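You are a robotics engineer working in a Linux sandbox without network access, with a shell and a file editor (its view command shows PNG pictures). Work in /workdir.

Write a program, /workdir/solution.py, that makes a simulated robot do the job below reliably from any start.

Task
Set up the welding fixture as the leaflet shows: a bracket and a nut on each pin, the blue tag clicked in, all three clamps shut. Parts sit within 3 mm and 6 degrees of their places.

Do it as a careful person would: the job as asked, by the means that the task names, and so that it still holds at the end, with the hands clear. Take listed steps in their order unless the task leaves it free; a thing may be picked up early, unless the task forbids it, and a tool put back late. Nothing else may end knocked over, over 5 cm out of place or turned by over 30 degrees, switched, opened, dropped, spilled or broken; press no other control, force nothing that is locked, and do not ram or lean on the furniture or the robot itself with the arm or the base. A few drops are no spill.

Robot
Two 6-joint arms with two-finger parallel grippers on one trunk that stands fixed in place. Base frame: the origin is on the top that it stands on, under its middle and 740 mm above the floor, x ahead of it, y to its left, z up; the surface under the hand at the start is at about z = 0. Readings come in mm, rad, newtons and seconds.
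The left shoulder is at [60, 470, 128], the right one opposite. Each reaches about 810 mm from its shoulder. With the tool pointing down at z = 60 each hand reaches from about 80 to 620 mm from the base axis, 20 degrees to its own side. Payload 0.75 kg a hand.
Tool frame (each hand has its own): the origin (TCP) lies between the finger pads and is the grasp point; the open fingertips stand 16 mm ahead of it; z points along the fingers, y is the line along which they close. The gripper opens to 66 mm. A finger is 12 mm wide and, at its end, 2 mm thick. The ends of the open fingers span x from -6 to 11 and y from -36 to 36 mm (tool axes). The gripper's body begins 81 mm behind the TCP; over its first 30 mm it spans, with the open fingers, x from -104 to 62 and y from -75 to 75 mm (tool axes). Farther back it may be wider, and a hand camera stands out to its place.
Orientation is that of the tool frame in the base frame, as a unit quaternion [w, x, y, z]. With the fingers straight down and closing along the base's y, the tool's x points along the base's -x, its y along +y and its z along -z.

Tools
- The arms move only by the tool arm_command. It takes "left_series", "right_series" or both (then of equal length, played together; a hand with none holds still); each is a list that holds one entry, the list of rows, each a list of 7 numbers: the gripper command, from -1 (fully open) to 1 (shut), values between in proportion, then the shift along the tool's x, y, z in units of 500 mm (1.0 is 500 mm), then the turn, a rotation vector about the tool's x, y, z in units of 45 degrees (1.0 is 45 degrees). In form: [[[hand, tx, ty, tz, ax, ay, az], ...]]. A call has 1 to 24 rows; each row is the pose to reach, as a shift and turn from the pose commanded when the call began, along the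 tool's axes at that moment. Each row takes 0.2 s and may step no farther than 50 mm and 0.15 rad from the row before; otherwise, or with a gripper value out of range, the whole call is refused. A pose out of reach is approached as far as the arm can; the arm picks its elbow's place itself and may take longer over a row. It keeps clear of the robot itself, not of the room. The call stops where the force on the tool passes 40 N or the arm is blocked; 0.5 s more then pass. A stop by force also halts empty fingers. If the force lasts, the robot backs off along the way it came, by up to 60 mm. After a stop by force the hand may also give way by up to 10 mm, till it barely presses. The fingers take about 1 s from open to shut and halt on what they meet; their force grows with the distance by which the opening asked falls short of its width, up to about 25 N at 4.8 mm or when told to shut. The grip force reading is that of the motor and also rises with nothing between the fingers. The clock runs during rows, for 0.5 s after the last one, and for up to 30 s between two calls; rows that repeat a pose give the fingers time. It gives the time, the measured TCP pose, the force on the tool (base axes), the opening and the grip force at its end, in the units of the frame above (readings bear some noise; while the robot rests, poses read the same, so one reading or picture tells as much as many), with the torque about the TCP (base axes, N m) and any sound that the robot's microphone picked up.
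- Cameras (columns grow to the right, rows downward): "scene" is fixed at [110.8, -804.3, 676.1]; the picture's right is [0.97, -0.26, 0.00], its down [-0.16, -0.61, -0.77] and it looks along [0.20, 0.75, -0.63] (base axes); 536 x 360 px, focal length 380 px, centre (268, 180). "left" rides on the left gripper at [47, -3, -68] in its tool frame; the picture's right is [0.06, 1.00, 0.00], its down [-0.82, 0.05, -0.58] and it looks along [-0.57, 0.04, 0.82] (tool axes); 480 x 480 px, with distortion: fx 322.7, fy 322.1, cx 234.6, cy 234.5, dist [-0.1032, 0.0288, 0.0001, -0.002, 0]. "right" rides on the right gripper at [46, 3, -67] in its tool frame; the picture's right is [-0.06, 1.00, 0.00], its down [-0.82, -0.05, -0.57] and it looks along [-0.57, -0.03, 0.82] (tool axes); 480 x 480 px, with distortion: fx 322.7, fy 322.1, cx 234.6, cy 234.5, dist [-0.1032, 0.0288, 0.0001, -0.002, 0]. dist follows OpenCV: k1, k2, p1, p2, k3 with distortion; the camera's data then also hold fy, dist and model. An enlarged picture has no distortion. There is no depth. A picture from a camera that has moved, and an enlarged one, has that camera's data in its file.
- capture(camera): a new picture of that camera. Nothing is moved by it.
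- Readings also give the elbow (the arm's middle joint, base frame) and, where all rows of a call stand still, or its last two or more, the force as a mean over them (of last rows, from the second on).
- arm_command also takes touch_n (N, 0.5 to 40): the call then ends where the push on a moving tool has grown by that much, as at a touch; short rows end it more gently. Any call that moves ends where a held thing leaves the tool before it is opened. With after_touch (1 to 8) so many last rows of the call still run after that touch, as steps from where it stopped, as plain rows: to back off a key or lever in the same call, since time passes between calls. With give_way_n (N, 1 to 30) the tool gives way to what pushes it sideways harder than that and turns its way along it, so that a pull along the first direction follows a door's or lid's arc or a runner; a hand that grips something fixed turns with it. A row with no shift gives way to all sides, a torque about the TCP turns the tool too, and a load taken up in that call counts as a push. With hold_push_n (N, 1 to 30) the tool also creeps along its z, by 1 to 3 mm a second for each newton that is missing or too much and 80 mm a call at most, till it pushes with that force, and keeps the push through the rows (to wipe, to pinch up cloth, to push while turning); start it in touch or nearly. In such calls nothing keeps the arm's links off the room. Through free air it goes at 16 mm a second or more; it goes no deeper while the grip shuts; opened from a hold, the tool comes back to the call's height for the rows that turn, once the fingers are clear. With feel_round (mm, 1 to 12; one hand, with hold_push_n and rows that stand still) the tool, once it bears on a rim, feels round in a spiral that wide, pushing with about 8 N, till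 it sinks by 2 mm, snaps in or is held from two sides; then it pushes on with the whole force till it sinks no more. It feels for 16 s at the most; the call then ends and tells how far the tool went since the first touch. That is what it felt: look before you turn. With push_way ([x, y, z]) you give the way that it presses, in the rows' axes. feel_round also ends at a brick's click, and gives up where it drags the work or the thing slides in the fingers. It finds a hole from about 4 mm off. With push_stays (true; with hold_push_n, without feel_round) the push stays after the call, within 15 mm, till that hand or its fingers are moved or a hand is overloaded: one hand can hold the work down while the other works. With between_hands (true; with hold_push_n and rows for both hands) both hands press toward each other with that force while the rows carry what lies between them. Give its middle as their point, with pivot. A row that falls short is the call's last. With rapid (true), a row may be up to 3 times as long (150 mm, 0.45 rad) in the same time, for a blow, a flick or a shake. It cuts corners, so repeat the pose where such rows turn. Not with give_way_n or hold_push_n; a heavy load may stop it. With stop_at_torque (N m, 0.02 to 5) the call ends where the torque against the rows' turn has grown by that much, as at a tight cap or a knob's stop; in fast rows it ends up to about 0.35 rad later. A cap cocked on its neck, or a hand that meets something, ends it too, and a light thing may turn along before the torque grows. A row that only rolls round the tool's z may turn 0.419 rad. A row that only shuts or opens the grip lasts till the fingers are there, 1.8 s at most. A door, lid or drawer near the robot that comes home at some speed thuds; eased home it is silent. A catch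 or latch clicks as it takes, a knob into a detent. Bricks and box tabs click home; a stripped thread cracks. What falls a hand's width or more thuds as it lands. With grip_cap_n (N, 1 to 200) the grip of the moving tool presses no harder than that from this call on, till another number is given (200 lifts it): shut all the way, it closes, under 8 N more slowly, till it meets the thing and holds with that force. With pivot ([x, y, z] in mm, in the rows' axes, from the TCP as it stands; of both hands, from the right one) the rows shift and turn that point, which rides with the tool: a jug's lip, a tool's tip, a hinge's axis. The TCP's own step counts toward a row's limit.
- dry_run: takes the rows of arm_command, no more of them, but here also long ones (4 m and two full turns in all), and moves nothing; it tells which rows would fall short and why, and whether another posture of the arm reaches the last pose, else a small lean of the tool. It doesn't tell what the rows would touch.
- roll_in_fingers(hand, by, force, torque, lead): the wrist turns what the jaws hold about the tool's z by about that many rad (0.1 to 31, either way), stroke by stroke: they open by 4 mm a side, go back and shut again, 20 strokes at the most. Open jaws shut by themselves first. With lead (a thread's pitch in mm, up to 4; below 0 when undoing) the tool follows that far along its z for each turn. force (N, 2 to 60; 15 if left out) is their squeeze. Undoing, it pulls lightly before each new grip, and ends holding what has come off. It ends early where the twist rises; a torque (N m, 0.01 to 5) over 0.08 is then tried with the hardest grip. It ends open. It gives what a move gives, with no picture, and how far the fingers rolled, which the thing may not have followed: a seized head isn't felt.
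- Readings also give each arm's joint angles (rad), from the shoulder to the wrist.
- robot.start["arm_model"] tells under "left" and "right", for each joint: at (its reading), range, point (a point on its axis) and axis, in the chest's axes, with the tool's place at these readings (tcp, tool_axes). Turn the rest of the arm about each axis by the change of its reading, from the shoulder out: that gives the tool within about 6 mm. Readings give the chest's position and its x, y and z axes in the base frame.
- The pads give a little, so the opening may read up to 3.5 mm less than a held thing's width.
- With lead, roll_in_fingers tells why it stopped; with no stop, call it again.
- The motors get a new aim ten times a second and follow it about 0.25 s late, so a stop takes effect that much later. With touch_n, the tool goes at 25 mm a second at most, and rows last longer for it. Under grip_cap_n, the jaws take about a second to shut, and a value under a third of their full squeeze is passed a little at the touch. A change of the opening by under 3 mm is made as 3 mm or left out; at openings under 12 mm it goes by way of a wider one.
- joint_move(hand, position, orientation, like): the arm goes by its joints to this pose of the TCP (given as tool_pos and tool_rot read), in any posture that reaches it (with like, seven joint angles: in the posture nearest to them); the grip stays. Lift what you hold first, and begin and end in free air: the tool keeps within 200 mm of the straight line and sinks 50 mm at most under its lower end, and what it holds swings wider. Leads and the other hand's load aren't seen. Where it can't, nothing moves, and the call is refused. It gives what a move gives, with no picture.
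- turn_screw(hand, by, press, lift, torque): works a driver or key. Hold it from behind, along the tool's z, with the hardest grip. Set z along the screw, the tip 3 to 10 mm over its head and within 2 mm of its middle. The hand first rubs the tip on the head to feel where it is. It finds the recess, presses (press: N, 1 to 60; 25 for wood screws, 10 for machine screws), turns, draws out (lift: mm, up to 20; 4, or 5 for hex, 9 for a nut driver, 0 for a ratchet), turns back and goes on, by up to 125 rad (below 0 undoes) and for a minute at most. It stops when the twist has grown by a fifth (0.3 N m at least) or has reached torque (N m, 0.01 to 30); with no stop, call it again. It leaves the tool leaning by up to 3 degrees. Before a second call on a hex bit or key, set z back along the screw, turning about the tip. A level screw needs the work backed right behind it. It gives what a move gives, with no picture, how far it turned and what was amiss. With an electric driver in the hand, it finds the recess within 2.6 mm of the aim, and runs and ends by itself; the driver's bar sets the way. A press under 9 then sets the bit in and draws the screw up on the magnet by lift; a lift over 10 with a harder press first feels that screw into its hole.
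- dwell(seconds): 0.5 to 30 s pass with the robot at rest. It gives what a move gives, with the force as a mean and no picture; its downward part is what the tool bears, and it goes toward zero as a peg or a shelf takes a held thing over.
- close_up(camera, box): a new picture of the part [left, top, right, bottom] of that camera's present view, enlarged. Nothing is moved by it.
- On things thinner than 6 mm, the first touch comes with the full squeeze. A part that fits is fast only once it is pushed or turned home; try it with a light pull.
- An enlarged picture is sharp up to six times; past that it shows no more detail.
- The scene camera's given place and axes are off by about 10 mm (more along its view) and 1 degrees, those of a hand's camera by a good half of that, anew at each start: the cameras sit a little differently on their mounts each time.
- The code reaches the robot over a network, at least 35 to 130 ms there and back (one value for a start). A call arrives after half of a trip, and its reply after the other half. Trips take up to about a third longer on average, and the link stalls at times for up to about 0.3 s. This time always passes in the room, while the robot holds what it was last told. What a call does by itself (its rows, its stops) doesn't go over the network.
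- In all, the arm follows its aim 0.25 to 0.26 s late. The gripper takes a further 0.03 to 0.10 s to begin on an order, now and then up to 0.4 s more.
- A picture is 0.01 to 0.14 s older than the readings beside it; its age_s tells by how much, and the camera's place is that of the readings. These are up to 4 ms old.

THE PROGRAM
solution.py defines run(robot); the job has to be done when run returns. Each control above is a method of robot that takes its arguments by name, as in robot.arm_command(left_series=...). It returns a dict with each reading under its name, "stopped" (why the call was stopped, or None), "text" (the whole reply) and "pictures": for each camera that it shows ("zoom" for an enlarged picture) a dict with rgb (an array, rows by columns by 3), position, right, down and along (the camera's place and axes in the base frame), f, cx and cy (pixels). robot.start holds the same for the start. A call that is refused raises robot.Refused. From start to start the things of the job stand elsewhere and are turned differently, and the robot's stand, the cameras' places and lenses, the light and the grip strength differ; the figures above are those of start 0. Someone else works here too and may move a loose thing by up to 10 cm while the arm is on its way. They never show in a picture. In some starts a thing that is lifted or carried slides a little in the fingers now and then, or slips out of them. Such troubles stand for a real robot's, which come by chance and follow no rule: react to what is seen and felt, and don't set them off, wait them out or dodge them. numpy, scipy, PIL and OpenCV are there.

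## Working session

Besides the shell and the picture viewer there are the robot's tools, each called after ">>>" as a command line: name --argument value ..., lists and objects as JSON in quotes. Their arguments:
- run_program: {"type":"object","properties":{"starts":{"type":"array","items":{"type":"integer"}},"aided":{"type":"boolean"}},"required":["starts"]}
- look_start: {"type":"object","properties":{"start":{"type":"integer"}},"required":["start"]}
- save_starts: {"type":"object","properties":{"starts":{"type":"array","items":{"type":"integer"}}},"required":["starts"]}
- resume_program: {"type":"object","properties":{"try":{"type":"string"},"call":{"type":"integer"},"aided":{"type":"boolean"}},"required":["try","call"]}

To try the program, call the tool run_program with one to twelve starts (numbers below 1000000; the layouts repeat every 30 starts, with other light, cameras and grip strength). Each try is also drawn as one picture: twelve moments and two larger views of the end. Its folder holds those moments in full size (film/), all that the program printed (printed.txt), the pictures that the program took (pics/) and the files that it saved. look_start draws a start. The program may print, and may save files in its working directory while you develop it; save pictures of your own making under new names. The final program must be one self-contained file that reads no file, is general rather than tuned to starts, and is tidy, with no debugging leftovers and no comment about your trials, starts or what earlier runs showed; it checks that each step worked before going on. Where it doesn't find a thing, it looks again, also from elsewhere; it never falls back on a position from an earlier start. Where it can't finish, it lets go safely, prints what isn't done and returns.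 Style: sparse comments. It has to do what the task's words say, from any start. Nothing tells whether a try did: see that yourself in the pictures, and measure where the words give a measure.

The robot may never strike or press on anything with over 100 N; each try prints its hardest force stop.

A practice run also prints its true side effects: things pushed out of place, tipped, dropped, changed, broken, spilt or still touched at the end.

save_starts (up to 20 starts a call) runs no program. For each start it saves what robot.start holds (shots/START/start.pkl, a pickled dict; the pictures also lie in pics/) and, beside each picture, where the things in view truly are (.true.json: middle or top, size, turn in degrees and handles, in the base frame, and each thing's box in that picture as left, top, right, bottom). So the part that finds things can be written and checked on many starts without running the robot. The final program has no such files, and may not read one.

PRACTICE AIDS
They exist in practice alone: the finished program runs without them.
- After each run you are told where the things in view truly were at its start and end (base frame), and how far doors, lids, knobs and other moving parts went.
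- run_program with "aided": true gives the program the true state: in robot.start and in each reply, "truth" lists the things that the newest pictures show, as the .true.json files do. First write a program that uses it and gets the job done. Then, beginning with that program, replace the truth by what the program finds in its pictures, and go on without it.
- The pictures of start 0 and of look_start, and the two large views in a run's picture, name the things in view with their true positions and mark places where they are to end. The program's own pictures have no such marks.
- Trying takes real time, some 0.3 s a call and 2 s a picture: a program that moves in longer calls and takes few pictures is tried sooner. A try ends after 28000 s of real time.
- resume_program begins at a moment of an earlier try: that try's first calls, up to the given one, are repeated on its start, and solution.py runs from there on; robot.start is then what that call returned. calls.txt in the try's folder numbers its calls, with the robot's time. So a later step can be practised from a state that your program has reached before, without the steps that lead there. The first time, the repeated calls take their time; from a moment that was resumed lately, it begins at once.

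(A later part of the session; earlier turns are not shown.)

```bash
cd /workdir/src; cat h_job.py
```

```text
# ---------------------------------------------------------------- the job

class Place:
    """Where a part belongs, how deep it goes in there, and the rim or the other place's part that centres it."""

    def __init__(self, name, pose, depth, on=None, rim=None):
        self.kind, self.nominal, self.depth, self.on = KINDS[name], pose, depth, on
        self.rim = rim and Shape([np.r_[rim, np.array(rim) - UP]], [rim], step=1)
        self.part = None

    @property
    def pose(self):
        pose = self.nominal.copy()
        if self.on and self.on.part:
            pose[:2, 3] = self.on.part.pose[:2, 3]
        return pose


class Load:
    """A part in the fingers, and its seat in the tool's frame."""

    def __init__(self, part, grasp, seat):
        self.part, self.width, self.firm, self.seat = part, grasp.width, grasp.firm, seat

    def grasps(self, depth):
        return [Grasp(shift(z=drop) @ inv(self.seat), self.width, 0.0, self.firm, drop)
                for drop in (0, 2, 4, 7, 10, 14) if drop <= max(2, depth / 2)]


def fixture_places():
    tag = Place("tag", shift(*TAG_PLACE, TOP - 9), 9, rim=ring(12.8, 9).tolist())
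    electrodes = [Place("electrode", shift(0, y, TOP - 10), 10, rim=ring(15.8, 10).tolist()) for y in STATIONS]
    pins = [Place("pin", under.nominal, 30, under) for under in electrodes]
    blocks = [Place("block", shift(SLOT_X, y, TOP - 10) @ rz(math.pi / 2), 10, rim=frame(-40.2, 40.2, -12.6, 12.6, 10))
              for y in STATIONS]
    brackets = [Place("bracket", pin.nominal @ shift(z=30) @ rz(math.pi), 23, pin) for pin in pins]
    nuts = [Place("nut", pin.nominal @ shift(z=33), 20, pin) for pin in pins]
    return [tag] + electrodes + pins + blocks + brackets + nuts


class Job(Bench):
    def __init__(self, robot):
        super().__init__(robot)
        self.places = fixture_places()
        self.surveyed, self.errand, self.shunned = False, None, set()
        self.clicked, self.presses, self.reviewed = False, 0, False

    def spare(self, name):
        return [part for part in self.parts(name) if all(place.part is not part for place in self.places)]

    def stopovers(self, part):
        """Places where a part can wait for another hand or grasp; one that has fallen over may be laid down again."""
        kind, name = part.kind, part.kind.name
        turns = [0] if kind.shape.radius < 30 else [math.pi / 2, -math.pi / 2][:1 + (name == "bracket")]
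        rests = [rz(turn) for turn in turns if name != "pin"]
        rests += [rz(turn * math.pi / 3) @ kind.rests[-1] for turn in range(6 // len(kind.flips)) if part.lying]
        spots = [(-52, y, TOP) for y in range(-125, 126, 25)] + [(-135, y, 0) for y in range(-150, 151, 50)]
        found = [place for place in self.places if name == "pin" and place.kind is kind and not place.part]
        for spot, rest in itertools.product(spots, rests):
            pose = shift(*spot) @ shift(*-apply(rest, kind.shape.centre)[:2]) @ rest
            points = apply(pose, kind.cloud)
            if (all(thing.gap(points) > (4 if thing in self.loose and spot[2] else 12)
                    for thing in self.things(part, self.plate))
                    and (abs(points[:, 1]).max() < 175 and norm(points[:, :2] - TAG_PLACE).min() > 12 if spot[2]
                         else self.plate.gap(points) > 12)):
                found.append(Place(name, pose, 0))
        return found

    def site(self, part, at, spare, thorough=False):
        return Site(self.things(part), at.pose, at.depth, spare, part.kind, thorough)

    def relays(self, part, end):
        """For each stopover from which the part can go on to the end: the cost of that, the place and its site."""
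        found = []
        for stop in self.stopovers(part):
            cost, onward = best_transfer(self.arms, part.kind.grasps, [end, self.site(part, stop, 10)])
            if onward:
                found.append((cost + RELAY_COST, stop, self.site(part, stop, 6)))
        return sorted(found, key=lambda entry: entry[0])

    def plan(self, part, place):
        """Berths of the part's next move toward its place, and the place where that move ends."""
        end, kind = self.site(part, place, 6), part.kind
        relays = functools.cache(lambda: self.relays(part, end))
        other = kind.across if part.lying else kind.awkward
        for choice, spare in ((kind.grasps, 10), (kind.grasps, 5), (other, 9), (other, 4)):
            awkward, choice = choice is other, [grasp for grasp in choice if grasp not in self.shunned]
            start, goal = self.site(part, part, spare, awkward), place
            cost, berths = (math.inf, None) if awkward else best_transfer(self.arms, choice, [start, end])
            if cost > RELAY_COST + 0.3 and best_transfer(self.arms, choice, [start])[1]:
                for onward, stop, site in relays():
                    first, found = best_transfer(self.arms, choice, [start, site], cost - onward)
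                    if found:
                        cost, berths, goal = first + onward, found, stop
            if berths:
                return *berths, goal
        raise Failed(f"no hand can bring the {kind.name} to its place")

    def approach(self, berth):
        arm = berth.arm
        self.travel(arm, arm.solve(berth.tool(berth.length), slack=0.12))
        arm.berth = berth

    def sight(self, arm, part, reach):
        """Measures where a resting part is, from close by or else from elsewhere; returns the view that showed it."""
        for side in (None, math.pi / 2, -math.pi / 2):
            if side is None:
                view = arm.look(part.corners, reach + 5)
            else:
                self.back_out(arm)
                top = np.r_[apply(part.pose, part.shape.centre)[:2], part.corners[:, 2].max()]
                view, reach = self.view_of(top, 200, side, [part]), max(reach, 5)
            if view:
                others = self.things(part)
                fit = view.locate(part, others, reach)
                self.trace("take", view, part, fit)  #D
                if fit.count > 20 and fit.share > 0.5 and fit.share + view.filled(part.kind, fit.pose, others) > 1.2:
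                    part.move(fit.pose)
                    return view
                if part.kind.across and not part.depth:
                    fit = view.recognise(part.kind, apply(part.pose, part.shape.centre), part.corners[:, 2].min(), others, 10)
                    self.trace("other", view, part, fit)  #D
                    if fit.share > 0.65:
                        part.pose = fit.pose
                        raise Failed(f"the {part.kind.name} lies another way")
                if fit.count > 40 and part.corners[:, 2].min() < 3 and not part.stock:
                    break
        raise Lost(part)

    def back_out(self, arm):
        berth, arm.berth = arm.berth, None
        if berth:
            berth.leave()

    def take(self, part, berth):
        arm, kind = berth.arm, part.kind
        arm.opening = berth.opening
        part.pose = berth.pose
        self.approach(berth)
        holder = next((holder for holder in self.parts("holder") if part in holder.stock), None)
        above = min(part.corners[:, 2].max() - apply(berth.tool(), (3, 0, 16))[2] + 6, 25)
        for thing, reach in ((holder, 10), (part, 3 if holder else 10), (part, 3))[not holder:]:
            self.sight(arm, thing, reach)
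            berth.pose = part.pose
            if not arm.berth:
                self.approach(berth)
            if thing is part:
                arm.learn(0.7)
            if thing is part and norm(berth.reached) > above + 10:
                arm.slide(berth.tool(max(above, berth.bend)), berth.tool(above))
        self.shunned.add(berth.grasp)
        if not arm.land(berth.tool(min(7, above)), berth.tool(), 1.5):
            raise Failed(f"the fingers did not get round the {kind.name}")
        off = to_vector(inv(arm.tool) @ berth.tool())
        arm.grip(0)
        print("  grip", kind.name, off * (1, 1, 1, 57, 57, 57), arm.width)  #D
        if not berth.grasp.width - (4.5 if berth.grasp.firm else 10) < arm.width < berth.grasp.width + 4:
            raise Failed(f"the {kind.name} is not in the fingers")
        arm.load = Load(part, berth.grasp, from_vector(off * (1, 0, 1, 0, 1, 0)) @ inv(berth.grasp.pose))
        self.shunned.clear()
        if holder:
            holder.stock.remove(part)
        berth.leave()

    def see_load(self, arm, guide=None):
        """Measures how the part sits in the fingers, and where the part is that it goes into."""
        load, others = arm.load, self.things()
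        part, kind = load.part, load.part.kind
        part.pose = arm.tool @ load.seat
        view = arm.look(np.r_[part.corners, guide.corners] if guide else part.corners, 6)
        askew, pad = math.atan(load.seat[2, 1] / load.seat[1, 1]), np.array([3, 0, 9])
        seats = [load.seat, shift(*pad) @ rx(-askew) @ shift(*-pad) @ load.seat][:1 if load.firm else 2]
        best = Fit(part.pose)
        for (reach, turn), seat in itertools.product(((2, 0), (6, 0.15), (14, 0.4)), seats):
            if best.share < 0.8:
                axes = shift(*apply(inv(seat), pad)) @ rotation(inv(seat)) @ rx(math.pi / 2)
                spread = (reach, reach, 1.5, 0.01 if load.firm else 0.1, kind.play, 0.04 + turn)
                fit = view.measure(kind.shape, view.tool @ seat, others, spread, reach, turn, axes)
                best = fit if fit.share > best.share + 0.04 else best
        self.trace("load", view, part, best)  #D
        if best.share < 0.5:
            raise Failed(f"the {kind.name} is not seen in the fingers")
        part.pose, load.seat = best.pose, inv(view.tool) @ best.pose
        if guide:
            fit = view.measure(guide.shape, guide.pose, self.things(guide) + [part], (2, 2, 0.1, 1e-4, 1e-4, 1e-4), 2.5)
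            self.trace("under", view, guide, fit)  #D
            if fit.count > 22 and fit.share > 0.65:
                guide.pose = fit.pose

    def reseat(self, berth, site):
        """Makes up for the way the part now sits in the fingers."""
        trial = copy.copy(berth)
        for trial.grasp in berth.arm.load.grasps(site.depth):
            if site.clear(trial, -2) < math.inf:
                berth.grasp, berth.length = trial.grasp, trial.length
                return
        raise Failed(f"the {site.kind.name} has slid too far in the fingers")

    def put(self, berth, place):
        """Brings the held part over the place, finds the way in, sets it down and lets go."""
        arm, part, depth = berth.arm, berth.arm.load.part, place.depth
        guide = Thing(place.rim, place.pose) if place.rim else place.on and place.on.part
        site = Site(self.things(part), berth.pose, depth, 6, part.kind)
        self.approach(berth)
        self.see_load(arm, guide)
        planned = berth.tool(berth.length)
        self.reseat(berth, site)
        if norm(to_vector(inv(planned) @ berth.tool(berth.length))[3:]) > 0.12:
            self.approach(berth)
        arm.learn(0.7)
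        for turn in range(5):
            berth.centre_on(guide)
            over = depth - berth.grasp.drop + 7
            arm.land(berth.tool(over + 5), berth.tool(over), 2.8)
            if depth:
                seat = arm.load.seat
                self.see_load(arm, guide)
                # A part that hung on the rim has tipped toward the side where there is room.
                tipped = (part.pose - arm.tool @ seat)[:2, 2]
                if turn and place.rim and norm(tipped) > 0.025:
                    place.nominal = guide.pose = shift(*tipped / norm(tipped)) @ guide.pose
                self.reseat(berth, site)
            berth.centre_on(guide)
            print("  over", berth.reached)  #D
            if norm(arm.tool[:3, 3] - arm.tool_at(arm.aim)[:3, 3]) < 5:
                arm.learn(0.5)
            self.trace("over", berth)  #D
            if self.enter(berth, depth - berth.grasp.drop, 0.6 + 0.3 * turn) if depth else self.lower(berth, (0, 0)):
                break
        else:
            raise Failed(f"the {part.kind.name} does not go in")
        part.pose, part.depth, arm.load = berth.pose, depth, None
        arm.grip(berth.opening)
        berth.leave()
        arm.grip(berth.opening + 14)
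        proud = self.sight(arm, part, 3 if depth else 8).proud(Thing(part.shape, berth.pose), self.things(part))
        print("  proud", proud)  #D
        if depth and (apart(part.pose, berth.pose) > 2.8 or proud > 6):
            raise Failed(f"the {part.kind.name} is not in its place")
        if guide:
            part.pose[:2, 3] = guide.pose[:2, 3]

    def lower(self, berth, aside):
        """Sets down a part that has found its way in; tells whether it got all the way down."""
        for push in (3, 7, 11, 15):
            before = berth.reached[2]
            berth.arm.slide(berth.tool(-push, aside), step=3.5)
            print("  down", berth.reached, berth.arm.force)  #D
            if berth.reached[2] < (1.5 if push == 3 else 2.3):
                return True
            if push > 3 and before - berth.reached[2] < 1.5:
                break
        return False

    def enter(self, berth, depth, spread):
        """Taps round the opening, each time where it most likely is; tells whether the part went in and down."""
        arm, holes = berth.arm, self.chance.normal(size=(300, 2)) * spread
        odds, aim, trim = np.ones(len(holes)), np.zeros(2), np.zeros(2)

        def sinks(by):
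            arm.slide(berth.tool(depth - by, aim + trim), step=3.5)
            if berth.reached[2] > depth + 1.5 or depth - by / 2 < berth.reached[2] < depth - 1.5:
                for more in (4, 8, 12):
                    before = berth.reached[2]
                    arm.slide(berth.tool(depth - by - more, aim + trim), step=3.5)
                    if berth.reached[2] < depth - by * 0.6 or before - berth.reached[2] < 2.5:
                        break
            print("  press", by, aim + trim, berth.reached - (0, 0, depth), arm.force)  #D
            miss = aim - berth.reached[:2]
            trim[:] += miss * np.interp(norm(miss), (0.7, 1.8), (0.5, 0.9))
            return berth.reached[2] < depth - by * 0.6

        for attempt in range(4):
            if attempt:
                arm.slide(berth.tool(depth + 7, aim + trim), hold=1)
            if sinks(5) and (depth < 15 or sinks(12)):
                return self.lower(berth, aim + trim)
            odds *= np.where(norm(holes - berth.reached[:2]) < 0.6, 0.2, 1)
            aim = holes[((norm(holes[:, None] - holes) < 0.9) @ odds).argmax()]
        return False

    def click_in(self, tag):
        """Presses on the tag's top with the shut fingertips until it snaps."""
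        button = KINDS["button"]
        site = Site(self.things(tag), tag.pose, 1, 0, button)
        _, berths = best_transfer(self.arms, button.grasps, [site])
        if not berths:
            raise Failed("no hand can press the tag")
        berth, arm = berths[0], berths[0].arm
        self.presses += 1
        arm.heard.clear()
        self.approach(berth)
        arm.grip(0)
        arm.learn()
        arm.slide(berth.tool(6))
        arm.learn()
        for push in range(4, 50, 3):
            stop = arm.follow(arm.line([berth.tool(-push)], 3))
            print("  press", push, arm.tool[:3, 3] - berth.tool()[:3, 3], arm.force, arm.heard)  #D
            if stop or arm.heard or arm.force[2] > 34:
                break
        self.clicked = bool(arm.heard)
        berth.leave()

    def carry_on(self, arm, place):
        """Berth and place for a part that is still held after some trouble."""
        load, end = arm.load, self.site(arm.load.part, place, 6)
        self.see_load(arm)
        goals = [(0.0, place, end)] if load.firm and self.setbacks < 2 else []
        for _, goal, site in itertools.chain(goals, *(self.relays(load.part, end) for _ in [0])):
            for grasp in load.grasps(goal.depth):
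                berth = site.berth(arm, grasp)
                if berth:
                    return berth, goal
        raise Failed(f"there is no place to set the {load.part.kind.name} down")

    def fill(self, kind):
        """Moves a part of the kind to an empty place, or to a stopover on the way there."""
        empty = [place for place in self.places if place.kind is kind and not place.part]
        holding = next((arm for arm in self.arms if arm.load), None)
        if self.errand is None or self.errand[0] not in self.loose:
            pairs = zip(sorted(self.spare(kind.name), key=lambda part: part.pose[1, 3]), empty)
            self.errand = max(pairs, key=lambda pair: apart(pair[0].pose, pair[1].pose))
        part, place = self.errand
        if holding:
            put, goal = self.carry_on(holding, place)
        else:
            pick, put, goal = self.plan(part, place)
            print("move", kind.name, pick.arm.side, goal is place, round(pick.cost + put.cost, 2), round(math.degrees(math.acos(-pick.grasp.pose[2, 2]))))  #D
            self.take(part, pick)
        put.arm.heard.clear()
        self.put(put, goal)
        self.setbacks = 0
        if goal is place:
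            place.part, self.errand = part, None
            self.clicked |= kind.name == "tag" and any("snap" in sound for sound in put.arm.heard)

    def plan_swing(self, lever, start):
        """The arm, its pose for each angle of the lever, and the berths before and after."""
        pivot, others, options = shift(*lever.pose[:3, 3]), self.things(lever), []
        angles = np.linspace(start, math.pi / 2 + 0.15, 8)
        for arm, radius, roll, first, last, yaw in itertools.product(
                self.arms, (62, 52), ROLLS, (0, 0.2, -0.2, 0.35), (0, 0.1, 0.2, 0.3, 0.4), (0, math.pi)):
            def grasp(angle, radius=radius, roll=roll, first=first, last=last, yaw=yaw):
                pitch = np.interp(angle, (0, math.pi / 2), (first, last))
                return Grasp(shift(radius) @ rx(roll) @ ry(angle - pitch) @ pointing_down(yaw) @ shift(-3, 0, -5),
                             18 + 10 * abs(roll))

            path = [arm.solve(pivot @ ry(-angle) @ grasp(angle).pose) for angle in angles]
            if all(q is not None for q in path) and abs(np.diff(path, axis=0)).max() < 0.6:
                cost = 3 * roll ** 2 + first ** 2 + last ** 2 + max(map(reach_cost, path)) + (62 - radius) / 100
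                # A nearly straight elbow that has to bend reads its own friction as a great force.
                elbow = np.array(path)[:, 2]
                cost += 8 * np.maximum(0, np.diff(elbow) + 0.004) @ np.maximum(0, 1.25 - elbow[1:])
                options.append((cost, arm, grasp, path))
        best = (math.inf,)
        for cost, arm, grasp, path in sorted(options, key=lambda option: option[0]):
            if cost < best[0]:
                room = min(arm.gaps(q, grasp(angle).width, others + [Thing(LEVER_ARM, pivot @ ry(-angle))]).min()
                           for q, angle in zip(path, angles))
                berths = [Site(others + [Thing(LEVER, pivot @ ry(-angle))], pivot @ ry(-angle), 0, 12).berth(arm, grasp(angle))
                          for angle in (start, math.pi / 2) if room > 1]
                if berths and all(berths):
                    cost += max(0, 1 - room / 8) ** 2 + sum(berth.cost for berth in berths) / 4
                    best = min(best, (cost, grasp, *berths), key=lambda option: option[0])
        if len(best) == 1:
            raise Failed("no hand reaches a clamp")
        return best[1:]

    def lever_angle(self, lever, view):
        """The angle at which the view shows the lever's red handle, if it shows it."""
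        pivot, others = shift(*lever.pose[:3, 3]), self.things(lever)
        angles = np.radians(np.arange(-10, 101, 2))
        shares = np.array([view.filled(KINDS["handle"], pivot @ ry(-angle), others) for angle in angles])
        print("  lever", np.degrees(angles[shares > shares.max() - 0.05].mean()), shares.max())  #D
        return angles[shares > shares.max() - 0.05].mean() if shares.max() > 0.6 else None

    def see_lever(self, lever):
        pivot = shift(*lever.pose[:3, 3])
        for side in (math.pi / 2, -math.pi / 2, None):
            view = self.view_of(apply(pivot, (20, 0, 50)), 220, side, [lever])
            angle = view and self.lever_angle(lever, view)
            if angle is not None:
                self.trace("lever", view, lever, Fit(pivot @ ry(-angle)))  #D
                lever.pose = pivot @ ry(-(math.pi / 2 if angle > 1.48 else angle if angle > 0.08 else 0))
                return
        raise Failed("a clamp's handle is not seen")

    def swing(self, arm, pivot, grasp):
        """Swings the gripped handle upright and pushes on until it clicks; returns the angle that it reached."""
        def reached():
            return math.atan2(*apply(inv(pivot) @ arm.tool, (3, 0, 5))[[2, 0]])

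        def tool(angle):
            upright = min(angle, math.pi / 2)
            return shift(60 * (upright - angle)) @ pivot @ ry(-upright) @ grasp(upright).pose

        aim, stops = reached(), 0
        arm.heard.clear()
        while aim < 2 and stops < 6 and not (arm.heard and aim > 1.2):
            step = 0.17 if aim < 1.15 else 0.06
            stop = arm.follow(arm.line([tool(aim + step / 2), tool(aim + step)], 8))
            aim += step
            print("  swing", round(np.degrees(aim)), round(np.degrees(reached()), 1), arm.force, arm.width, arm.heard, stop and stop[:50])  #D
            if stop:
                aim, stops = reached(), stops + (3 if aim > 1.2 else 1)
        return reached()

    def shut(self, lever):
        """Takes the clamp's handle and swings it shut."""
        pivot, start = shift(*lever.pose[:3, 3]), math.atan2(lever.pose[2, 0], lever.pose[0, 0])
        grasp, before, after = self.plan_swing(lever, start)
        arm = before.arm
        print("shut", arm.side, before.grasp.pose[:3, 2], before.cost, after.cost)  #D
        arm.opening = before.opening
        self.approach(before)
        arm.learn(0.7)
        arm.slide(before.tool(max(20, before.bend)))
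        arm.learn(0.7)
        if not arm.land(before.tool(7), before.tool(), 2):
            raise Failed("the fingers did not get round a clamp's handle")
        arm.grip(0)
        print("  grip", arm.width)  #D
        if not 13 < arm.width < 25:
            raise Failed("a clamp's handle is not in the fingers")
        self.trace("over", before)  #D
        angle = self.swing(arm, pivot, grasp)
        if angle < 1.3:
            after = Berth(arm, pivot @ ry(-angle), grasp(angle), 12, UP, -arm.tool[:3, 2])
            after.length = 30
        arm.berth, lever.pose = after, after.pose @ ry(0.1)
        arm.follow(arm.line([after.tool()], 4))
        arm.grip(after.opening)
        after.leave()
        self.see_lever(lever)

    def review(self):
        """A last look over the fixture, and a closer one at any clamp that seems to have come open."""
        self.reviewed = True
        view = self.view_of(np.array([45, 0, 50]), 330)
        for lever in self.levers if view else ():
            angle = self.lever_angle(lever, view)
            self.trace("lever", view, lever, Fit(lever.pose))  #D
            if angle is not None and angle < 1.2:
                self.see_lever(lever)

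    def set_down(self, arm):
        """Lowers whatever the fingers hold onto a free spot until it touches, and lets go."""
        if not arm.load:
            return
        part = arm.load.part
        part.pose, things = arm.tool @ arm.load.seat, self.things()
        spots = [np.array([x, y, 0]) for x in range(-200, 241, 40) for y in range(-400, 401, 40)]
        for spot in sorted(spots, key=lambda spot: norm(spot - part.pose[:3, 3])):
            if gaps(things, ring(part.shape.radius, 10, *spot[:2], 12), 10).min() > 5 < gaps(things, spot[None], 10).min():
                goals = [shift(*spot[:2], z) @ pointing_down(yaw) for yaw in [heading(arm.root) + math.pi / 2 * arm.sign] for z in (90, 17)]
                path = [arm.solve(goal) for goal in goals]
                if all(q is not None and arm.gaps(q, WIDEST, things)[1:].min() > 10 for q in path):
                    self.travel(arm, path[0])
                    arm.follow(arm.line(goals[1:], 4), touch_n=12)
                    part.pose, arm.load = arm.tool @ arm.load.seat, None
                    arm.grip(arm.width + 12)
                    arm.slide(goals[0])
                    self.forget(part)
                    return

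    def free_hand(self, arm):
        """Notes whether the load is gone, lets go of anything else and draws back."""
        arm.settle()
        if arm.load and arm.width < max(1, arm.load.width - 10):
            part, arm.load.part.pose, arm.load = arm.load.part, arm.tool @ arm.load.seat, None
            self.forget(part)
        if arm.berth and not arm.load:
            arm.grip(max(arm.berth.opening, arm.width + 6))
        self.back_out(arm)

    def recover(self, trouble):
        """Gets the hand free after a step has failed, and takes note of what has gone astray."""
        self.setbacks += 1
        if isinstance(trouble, Lost):
            self.mirages.append(trouble.part)
            self.forget(trouble.part)
        if self.active:
            self.free_hand(self.active)
            if self.setbacks > 3:
                self.set_down(self.active)

    def undone(self):
        """What is left to do, in the leaflet's order."""
        steps = [(f"{place.kind.name} into its place", functools.partial(self.fill, place.kind))
                 for place in self.places if not place.part]
        tag = self.places[0].part
        if tag and not self.clicked and self.presses < 3:
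            steps.insert(0, ("tag clicked in", functools.partial(self.click_in, tag)))
        return steps + [("clamp shut", functools.partial(self.shut, lever))
                        for lever in self.levers if lever.pose[2, 0] < 0.999]

    def next_step(self):
        if not self.undone():
            self.review()
        elif not self.surveyed:
            self.find_fixture()
            views = self.survey()
            self.surveyed, self.setbacks = True, 0
            self.trace("step")  #D
            self.search(views=views)
        elif self.missing():
            self.search(self.last_seen)
        elif self.slots:
            self.stock(self.parts("holder")[0])
        else:
            self.undone()[0][1]()

    def work(self):
        trouble = None
        for _ in range(150):
            try:
                if trouble:
                    self.recover(trouble)
                trouble = None
                self.trace("step")  #D
                if self.reviewed and not self.undone():
                    return
                self.next_step()
            except Failed as error:
                print("trouble:", error)
                trouble = error
                if self.setbacks > 7:
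                    raise

    def withdraw(self):
        """Sets down what is still held and takes the hand out of the way."""
        arm = self.active
        for step in (self.free_hand, self.set_down, self.park) if arm else ():
            try:
                step(arm)
            except (Failed, arm.robot.Refused) as error:
                print("trouble:", error)

    def trace(self, *args): pass  #D


def run(robot):
    cv2.setNumThreads(1)
    job = Job(robot)
    try:
        job.work()
    except (Failed, robot.Refused) as error:
        print("Giving up:", error)
        job.withdraw()
    left = collections.Counter(what for what, _ in job.undone())
    print("Not done: " + ", ".join(f"{count} x {what}" for what, count in left.items()) if left else "The fixture is set up.")
```

```bash
cd /workdir/src; cat f_search.py e_cell.py
```

```text
# ---------------------------------------------------------------- finding the parts

COUNTS = {"tag": 1, "electrode": 3, "pin": 3, "block": 3, "bracket": 3, "nut": 3, "holder": 1}


class Lost(Failed):
    def __init__(self, part):
        super().__init__(f"the {part.kind.name} is not where it was")
        self.part = part


class Bench(Cell):
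    """The cell with the loose parts on its table."""

    def __init__(self, robot):
        super().__init__(robot)
        # What the holder should have, as long as that has not been seen.
        self.slots = [(KINDS[name], shift(x, y, z) @ rz(math.pi / 2))
                      for name, x, z in (("pin", 18, PIN_SEAT), ("nut", -18, HOLDER_TOP)) for y in HOLDER_ROW]
        self.last_seen, self.mirages = None, []

    def parts(self, name):
        return [thing for thing in self.loose if thing.kind.name == name]

    def missing(self):
        known = [thing.kind for thing in self.loose] + [kind for kind, _ in self.slots]
        return [KINDS[name] for name, count in COUNTS.items() if known.count(KINDS[name]) < count]

    def forget(self, thing):
        self.last_seen = thing.pose[:3, 3] * (1, 1, 0)
        self.slots += [(part.kind, inv(thing.pose) @ part.pose) for part in thing.stock]
        self.loose = [other for other in self.loose if other is not thing and other not in thing.stock]
        for other in self.loose:
            other.stock = [part for part in other.stock if part is not thing]

    def view_of(self, point, distance, side=None, without=()):
        for arm in sorted(self.arms, key=lambda arm: norm(arm.root[:2, 3] - point[:2]) - 100 * (arm is self.active)):
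            view = self.look_at(arm, np.array(point, float), distance, side, without)
            if view:
                return view
        return None

    def survey(self):
        """Looks over the table with each arm and finds the leaflet; returns the views."""
        views = [self.look_at(arm, np.array([230, 140 * arm.sign, 30.0]), 340, without=[self.leaflet])
                 or self.look_at(arm, np.array([150, 200 * arm.sign, 80.0]), 300, without=[self.leaflet])
                 for arm in sorted(self.arms, key=lambda arm: arm is not self.active)]
        views = [view for view in views if view]
        self.leaflet.pose = find_leaflet(views, self.things(self.leaflet))
        return views

    def notice(self, view):
        """Takes in the missing things that the view shows; returns the places of doubtful ones."""
        doubtful = []
        for score, kind, pose in sorted(view.detect(self.missing(), self.things()), key=lambda entry: -entry[0]):
            thing = Thing(kind.shape, pose, kind)
            fit = view.locate(thing, self.things(), 8) if score > 0.55 else Fit(pose)
            centre = apply(fit.pose, kind.shape.centre)
            if (any(other.gap([centre]) < 5 for other in self.things()) or kind not in self.missing()
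                    or sum(mirage.kind is kind and mirage.gap([centre]) < 5 for mirage in self.mirages) > 1):
                continue
            if fit.share > 0.45 and score + fit.share > 1.25:
                thing.pose = fit.pose
                self.loose.append(thing)
            elif score > 0.45 or kind.colour in ("blue", "copper"):
                doubtful.append(centre)
        return doubtful

    def look_on_top(self, near, side):
        """Looks for fallen parts where their colour does not stand out: on the plate, and on or in the holder."""
        levels = [(self.plate, TOP)] + [(holder, z) for holder in self.parts("holder") for z in (HOLDER_TOP, PIN_SEAT)]
        spots = [(near + (x, y, level - 1), under) for under, level in levels for x in (0, -45, 45) for y in (0, -45, 45)]
        spots = [(spot, under) for spot, under in spots if under.gap([spot]) < 10]
        if not spots or not self.view_of(near + (0, 0, 30), 200, side):
            return
        for kind, (spot, under) in itertools.product(self.missing(), spots):
            if kind in self.missing() and kind.grasps:
                view = self.active.look([spot + (0, 0, 15)], kind.shape.radius + 30)
                fit = view.recognise(kind, spot, spot[2] + 1, self.things(), 26)
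                part, centre = Thing(kind.shape, fit.pose, kind), apply(fit.pose, kind.shape.centre)
                self.trace("top", view, part, fit)  #D
                if fit.share > 0.7 and under.gap([(*centre[:2], 1)]) < 0 and gaps(self.things(under), centre[None]).min() > 4:
                    self.loose.append(part)
                    if under is not self.plate:
                        self.shelve(part, under)

    def shelve(self, part, holder):
        part.depth = 0 if part.lying else HOLDER_TOP + 6 - part.pose[2, 3]
        holder.stock.append(part)

    def search(self, near=None, views=()):
        """Looks at the least known part of the table, again and again, until nothing is missing."""
        spots = np.array(list(itertools.product(range(-45, 700, 30), range(-720, 631, 30), [1.0])))
        spots = spots[[all(thing.gap([point]) > 0 for thing in self.fixed) for point in apply(self.mast.pose, spots)]]
        grid, likely = apply(self.mast.pose, spots), np.exp(-(norm((spots - (310, -30, 1)) / (340, 560, 1)) ** 4))
        between = norm(grid[:, None] - grid)
        wanted = likely if near is None else 0.02 * likely + np.exp(-(norm(grid - near) / 120) ** 2)
        doubts, views = np.ones(len(grid)), list(views)
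        for turn in range(45 if near is None else 16):
            if near is not None and turn % 5 == 2 and self.missing():
                self.look_on_top(near, self.chance.uniform(-math.pi, math.pi))
            if not self.missing():
                return
            if not views:
                hand = self.active.tool[:3, 3] if self.active else np.zeros(3)
                gain = (between < 150) @ wanted / (1 + norm(grid - hand) / 700)
                weights = wanted * (between[gain.argmax()] < 150)
                target = weights @ grid / weights.sum() + (0, 0, TOP + 2)
                wanted *= 1 - 0.7 * np.exp(-(norm(grid - target) / 110) ** 2)
                side = self.chance.uniform(-math.pi, math.pi) if turn > 12 else None
                views = [self.view_of(target, 330 if turn % 4 < 3 else 270, side)]
            view = views.pop()
            if view is None:
                continue
            doubtful = self.notice(view)
            self.trace("search", view)  #D
            seen = view.in_sight(grid, self.things()) & (norm(grid - view.eye) < 1.45 * view.eye[2])
            u, v = view.project(np.eye(4), grid[seen]).astype(int).T
            strange = np.uint8((view.colours["any"] | view.colours["blue"]) & view.open_table(self.things()))
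            strange = cv2.dilate(cv2.erode(strange, np.ones((7, 7))), np.ones((45, 45)))
            wanted[seen] *= np.where(strange[v, u], 0.6, 0.02)
            wanted[[any(thing.gap([point]) < 8 for thing in self.loose) for point in grid]] = 0
            for point in doubtful:
                nearest = norm(grid - point).argmin()
                wanted[nearest] += 12 * doubts[nearest] * likely[nearest]
                doubts[between[nearest] < 70] *= 0.1
        self.mirages.clear()
        raise Failed("not found: " + ", ".join(kind.name for kind in self.missing()))

    def stock(self, holder):
        """Finds which row of the holder has the pins and which the nuts."""
        for side in (None, math.pi / 2, -math.pi / 2, 0):
            view = self.view_of(holder.pose[:3, 3] + (0, 0, 30), 230, side)
            if view is None:
                continue
            holder.pose = view.locate(holder, self.things(holder), 8).pose
            guesses = []
            for turn in (0, math.pi):
                stock = [Thing(kind.shape, holder.pose @ rz(turn) @ slot, kind) for kind, slot in self.slots]
                guesses.append((np.mean([view.locate(part, self.things(), 2).share for part in stock]), stock))
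            (worse, _), (better, stock) = sorted(guesses, key=lambda guess: guess[0])
            print("stock", round(worse, 2), round(better, 2))  #D
            if better > worse + 0.15:
                for part in stock:
                    self.shelve(part, holder)
                self.loose, self.slots = self.loose + stock, []
                return
        raise Lost(holder)
# ---------------------------------------------------------------- the work cell

def reach_cost(q):
    """Grows as the arm nears its full stretch or a joint's end."""
    return (np.clip(1 - np.minimum(q - LOWEST, HIGHEST - q) / 0.3, 0, 1) ** 2).sum()


class Cell:
    """Both arms, what stands around them, and the ways between."""

    def __init__(self, robot):
        self.arms = [Arm(robot, "right"), Arm(robot, "left")]
        self.plate, self.leaflet = Thing(PLATE, np.eye(4)), Thing(LEAFLET, shift(PIVOT_X + 115))
        self.levers = [Thing(LEVER, shift(PIVOT_X, y, PIVOT_Z)) for y in STATIONS]
        self.mast, *self.walls = (Thing(shape, np.eye(4)) for shape in (MAST, *WALLS))
        self.feet = [Thing(ARM_FOOT, np.eye(4)) for _ in self.arms]
        self.fixed, self.loose = [], []
        self.active, self.setbacks, self.blocked = None, 0, 0
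        self.chance = np.random.default_rng(0)

    def things(self, *without):
        held = [arm.load.part for arm in self.arms if arm.load]
        return [thing for thing in self.fixed + self.loose if thing not in without and thing not in held]

    def room(self, arm, q, things):
        least = arm.gaps(q, max(arm.opening, arm.width), things).min()
        if arm.load:
            points = apply(arm.tool_at(q) @ arm.load.seat, arm.load.part.kind.cloud)
            least = min(least, points[:, 2].min(), *gaps(things, points))
        return least

    def sweep(self, arm, corners):
        """Joint values, one for each row, along straight legs in joint space."""
        dense = np.concatenate([np.linspace(a, b, 13)[1:] for a, b in zip(corners, corners[1:])])
        dense = np.r_[[corners[0]], dense]
        poses = [forward(q) for q in dense]
        moves = np.array([to_vector(inv(a) @ b) for a, b in zip(poses, poses[1:])])
        stride = 22 if arm.load else 32
        along = np.r_[0, np.cumsum(np.maximum(norm(moves[:, :3]) / stride, norm(moves[:, 3:]) / 0.125) + 1e-6)]
        steps = np.full(math.ceil(along[-1]) + 2, 1.0)
        steps[[0, -2, -1]] = 0.5, 0.6, 0.3
        at = np.cumsum(steps) / steps.sum() * along[-1]
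        return np.array([np.interp(at, along, column) for column in dense.T]).T

    def route(self, arm, goal):
        """A free way to the goal: straight if it can be, else up and over, else by a detour."""
        things, start = self.things() + [Thing(CLUTTER, np.eye(4))], arm.aim
        ends = [(arm.tool_at(q)[:3, 3], self.room(arm, q, things)) for q in (start, goal)]

        def free(corners, wanted):
            path = self.sweep(arm, corners)
            path = np.r_[path, (path + np.r_[corners[:1], path[:-1]]) / 2]
            for q in self.chance.permutation(path):
                at = arm.tool_at(q)[:3, 3]
                if self.room(arm, q, things) < min([wanted] + [room - 2 + norm(at - end) / 8 for end, room in ends]):
                    return False
            return True

        def raised(q, height, inward):
            pose = arm.tool_at(q)
            pose[2, 3] = max(pose[2, 3], height)
            toward = arm.root[:2, 3] - pose[:2, 3]
            found = (arm.solve(shift(*toward / norm(toward) * back) @ pose) for back in range(inward, inward + 200, 20))
            return next((q for q in found if q is not None), q)

        ways = [(height, 0) for height in (0, 110, 140, 180, 220, 260)] + list(itertools.product((130, 200), (50, 100, 160)))
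        for way in ways[3 * self.blocked:]:
            corners = [start, raised(start, *way), raised(goal, *way), goal]
            if free(corners, 18):
                return self.sweep(arm, corners)
        return self.sweep(arm, self.detour(arm, start, goal, free))

    def detour(self, arm, start, goal, free):
        """Grows trees of free joint values from both ends until they meet."""
        trees, weights = [[[start]], [[goal]]], np.array([1, 1, 0.7, 0.5, 0.5, 0.25])
        for turn in range(1200):
            own, other, wanted = trees[turn % 2], trees[1 - turn % 2], 15 if turn < 400 else 8
            aim = own[self.chance.integers(len(own))][-1] + self.chance.normal(size=6) * self.chance.uniform(0.02, 0.3) / weights
            aim = np.clip(aim, LOWEST, HIGHEST)
            branch = min(own, key=lambda branch: norm((branch[-1] - aim) * weights))
            if arm.tool_at(aim)[2, 3] < 360 and arm.tool_at(aim)[2, 2] < -0.4 and free([branch[-1], aim], wanted):
                own.append(branch + [aim])
                nearest = min(other, key=lambda branch: norm((branch[-1] - aim) * weights))
                if free([aim, nearest[-1]], wanted):
                    corners = (own[-1] + nearest[::-1])[::-1 if turn % 2 else 1]
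                    for i in range(len(corners) - 2, 0, -1):
                        if free([corners[i - 1], corners[i + 1]], wanted):
                            del corners[i]
                    return corners
        raise Failed("no free way")

    def travel(self, arm, goal):
        if self.active not in (None, arm):
            self.park(self.active)
        self.active = arm
        path = self.route(arm, goal)
        arm.bias *= 0.5
        stop = arm.follow(path)
        self.blocked = self.blocked + 1 if stop else 0
        if stop:
            arm.follow(path[norm(path - arm.q).argmin()::-1][:5])
            raise Failed(stop)
        arm.sync()

    def park(self, arm):
        self.travel(arm, inverse(shift(210, -20 * arm.sign, 150) @ pointing_down()))
        self.active = None

    def viewpoint(self, arm, point, distance, turn, roll=0.0):
        """Joint values from which the camera has the point a little above the middle of its picture."""
        pose = turn @ rx(roll)
        pose[:3, 3] = point - apply(pose, arm.mount[:3, 3] + distance * np.array([-0.42, 0, 0.91]))
        return arm.solve(pose)

    def look_at(self, arm, point, distance, side=None, without=()):
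        """Takes a picture of the point from as steep a free place as the arm reaches, if wanted from one side."""
        things, options = self.things(*without), []
        avoided = self.things() + [Thing(MAST_ZONE, self.mast.pose)]
        for yaw, pitch in itertools.product(np.arange(24) * math.pi / 12, (-0.45, -0.3, -0.15, 0, 0.15, 0.3)):
            q = self.viewpoint(arm, point, distance, pointing_down(yaw, pitch))
            if q is not None:
                cost = 4 * (pitch + 0.45) ** 2 + reach_cost(q) + 0.1 * abs(q - arm.aim).max()
                if side is not None:
                    cost = 4 * pitch ** 2 + reach_cost(q) - math.cos(yaw - side)
                options.append((cost, q))
        for _, q in sorted(options, key=lambda option: option[0]):
            eye = (arm.tool_at(q) @ arm.mount)[:3, 3]
            if (self.room(arm, q, avoided) >= 15 and arm.gaps(q, WIDEST, avoided).min() >= 15
                    and not any(thing.hides([point], eye)[0] for thing in things)):
                self.travel(arm, q)
                if not arm.load and arm.opening < WIDEST:
                    arm.grip(WIDEST)
                return arm.look()
        return None

    def find_fixture(self):
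        """Finds the plate, and by looking at it calibrates both arms."""
        for arm in self.arms[::-1]:
            arm.sync()
            self.park(arm)
        self.fixed = []
        for arm in self.arms:
            arm.base_frame, arm.sightings = np.eye(4), []
            arm.set_calibration(0 * CALIBRATION_SPREAD)
        views, pitch = [], (-0.1, 0.2, 0.05)[self.setbacks % 3]
        for arm in self.arms:
            for x, y, yaw in ((250, 200, 0.5), (240, 130, 1.1)):
                self.travel(arm, arm.solve(shift(x, y * arm.sign, 300) @ pointing_down(-yaw * arm.sign, pitch)))
                views.append(arm.look())
        base = inv(find_plate(views))
        for arm in self.arms:
            arm.base_frame = base
            arm.set_calibration(arm.calibration)
        self.fixed = [self.plate, self.leaflet, self.mast, *self.walls, *self.feet, *self.levers,
                      *(Thing(CLAMP_FOOT, shift(PIVOT_X, y)) for y in STATIONS)]
        self.place_stand()
        if not all(self.calibrate(arm) for arm in self.arms[::-1]):
            raise Failed("the fixture was not found")

    def place_stand(self):
        """Puts the arms' feet, the mast and the walls where the calibration has the shoulders."""
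        for foot, arm in zip(self.feet, self.arms):
            foot.pose = shift(*arm.root[:2, 3])
        right, left = (foot.pose[:2, 3] for foot in self.feet)
        for thing in self.mast, *self.walls:
            thing.pose = shift(*(left + right) / 2) @ rz(math.atan2(*(left - right)[::-1]) - math.pi / 2) @ shift(-60)

    def calibrate(self, arm):
        agreed, seen_from = 0, []
        for _ in range(24):
            options = []
            for _ in range(2000):
                x, y, distance, yaw, pitch, roll = self.chance.uniform(
                    (-30, -100, 170, -math.pi, -0.45, -0.25), (50, 100, 330, math.pi, 0.4, 0.25))
                if agreed < 2:
                    x, y, distance, pitch = 20, y / 3, distance / 4 + 260, pitch / 2
                q = self.viewpoint(arm, np.array([x, y, TOP]), distance, pointing_down(yaw, pitch), roll)
                if q is not None and arm.tool_at(q)[2, 3] > (200 if agreed < 2 else 120) and reach_cost(q) < 0.5:
                    options.append(q)
                if len(options) == 25:
                    break
            options.sort(key=lambda q: -min([norm((q - p) * (2, 2, 1.5, 1.5, 1.5, 0.6)) for p in seen_from] or [0]))
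            q = next((q for q in options if self.room(arm, q, self.things()) >= ROOMY
                      and self.room(arm, q, [Thing(t.shape, shift(z=30) @ t.pose) for t in self.fixed]) >= ROOMY), None)
            if q is None:
                continue
            seen_from.append(q)
            self.travel(arm, q)
            view, others = arm.look(), self.things(self.plate)
            pose = view.scan(PLATE, np.eye(4), others, *((48, 0.12) if agreed < 3 else (16, 0.04)), shift(*PLATE.centre))
            fit = view.fit(PLATE, pose, others, [40] * 3 + [0.2] * 3, reach=8)
            if fit.count > 80 and fit.share > 0.7:
                arm.sight_plate(view, fit)
                agreed = arm.calibrate()
            if agreed >= 11:
                break
        self.place_stand()
        return agreed >= 7
```

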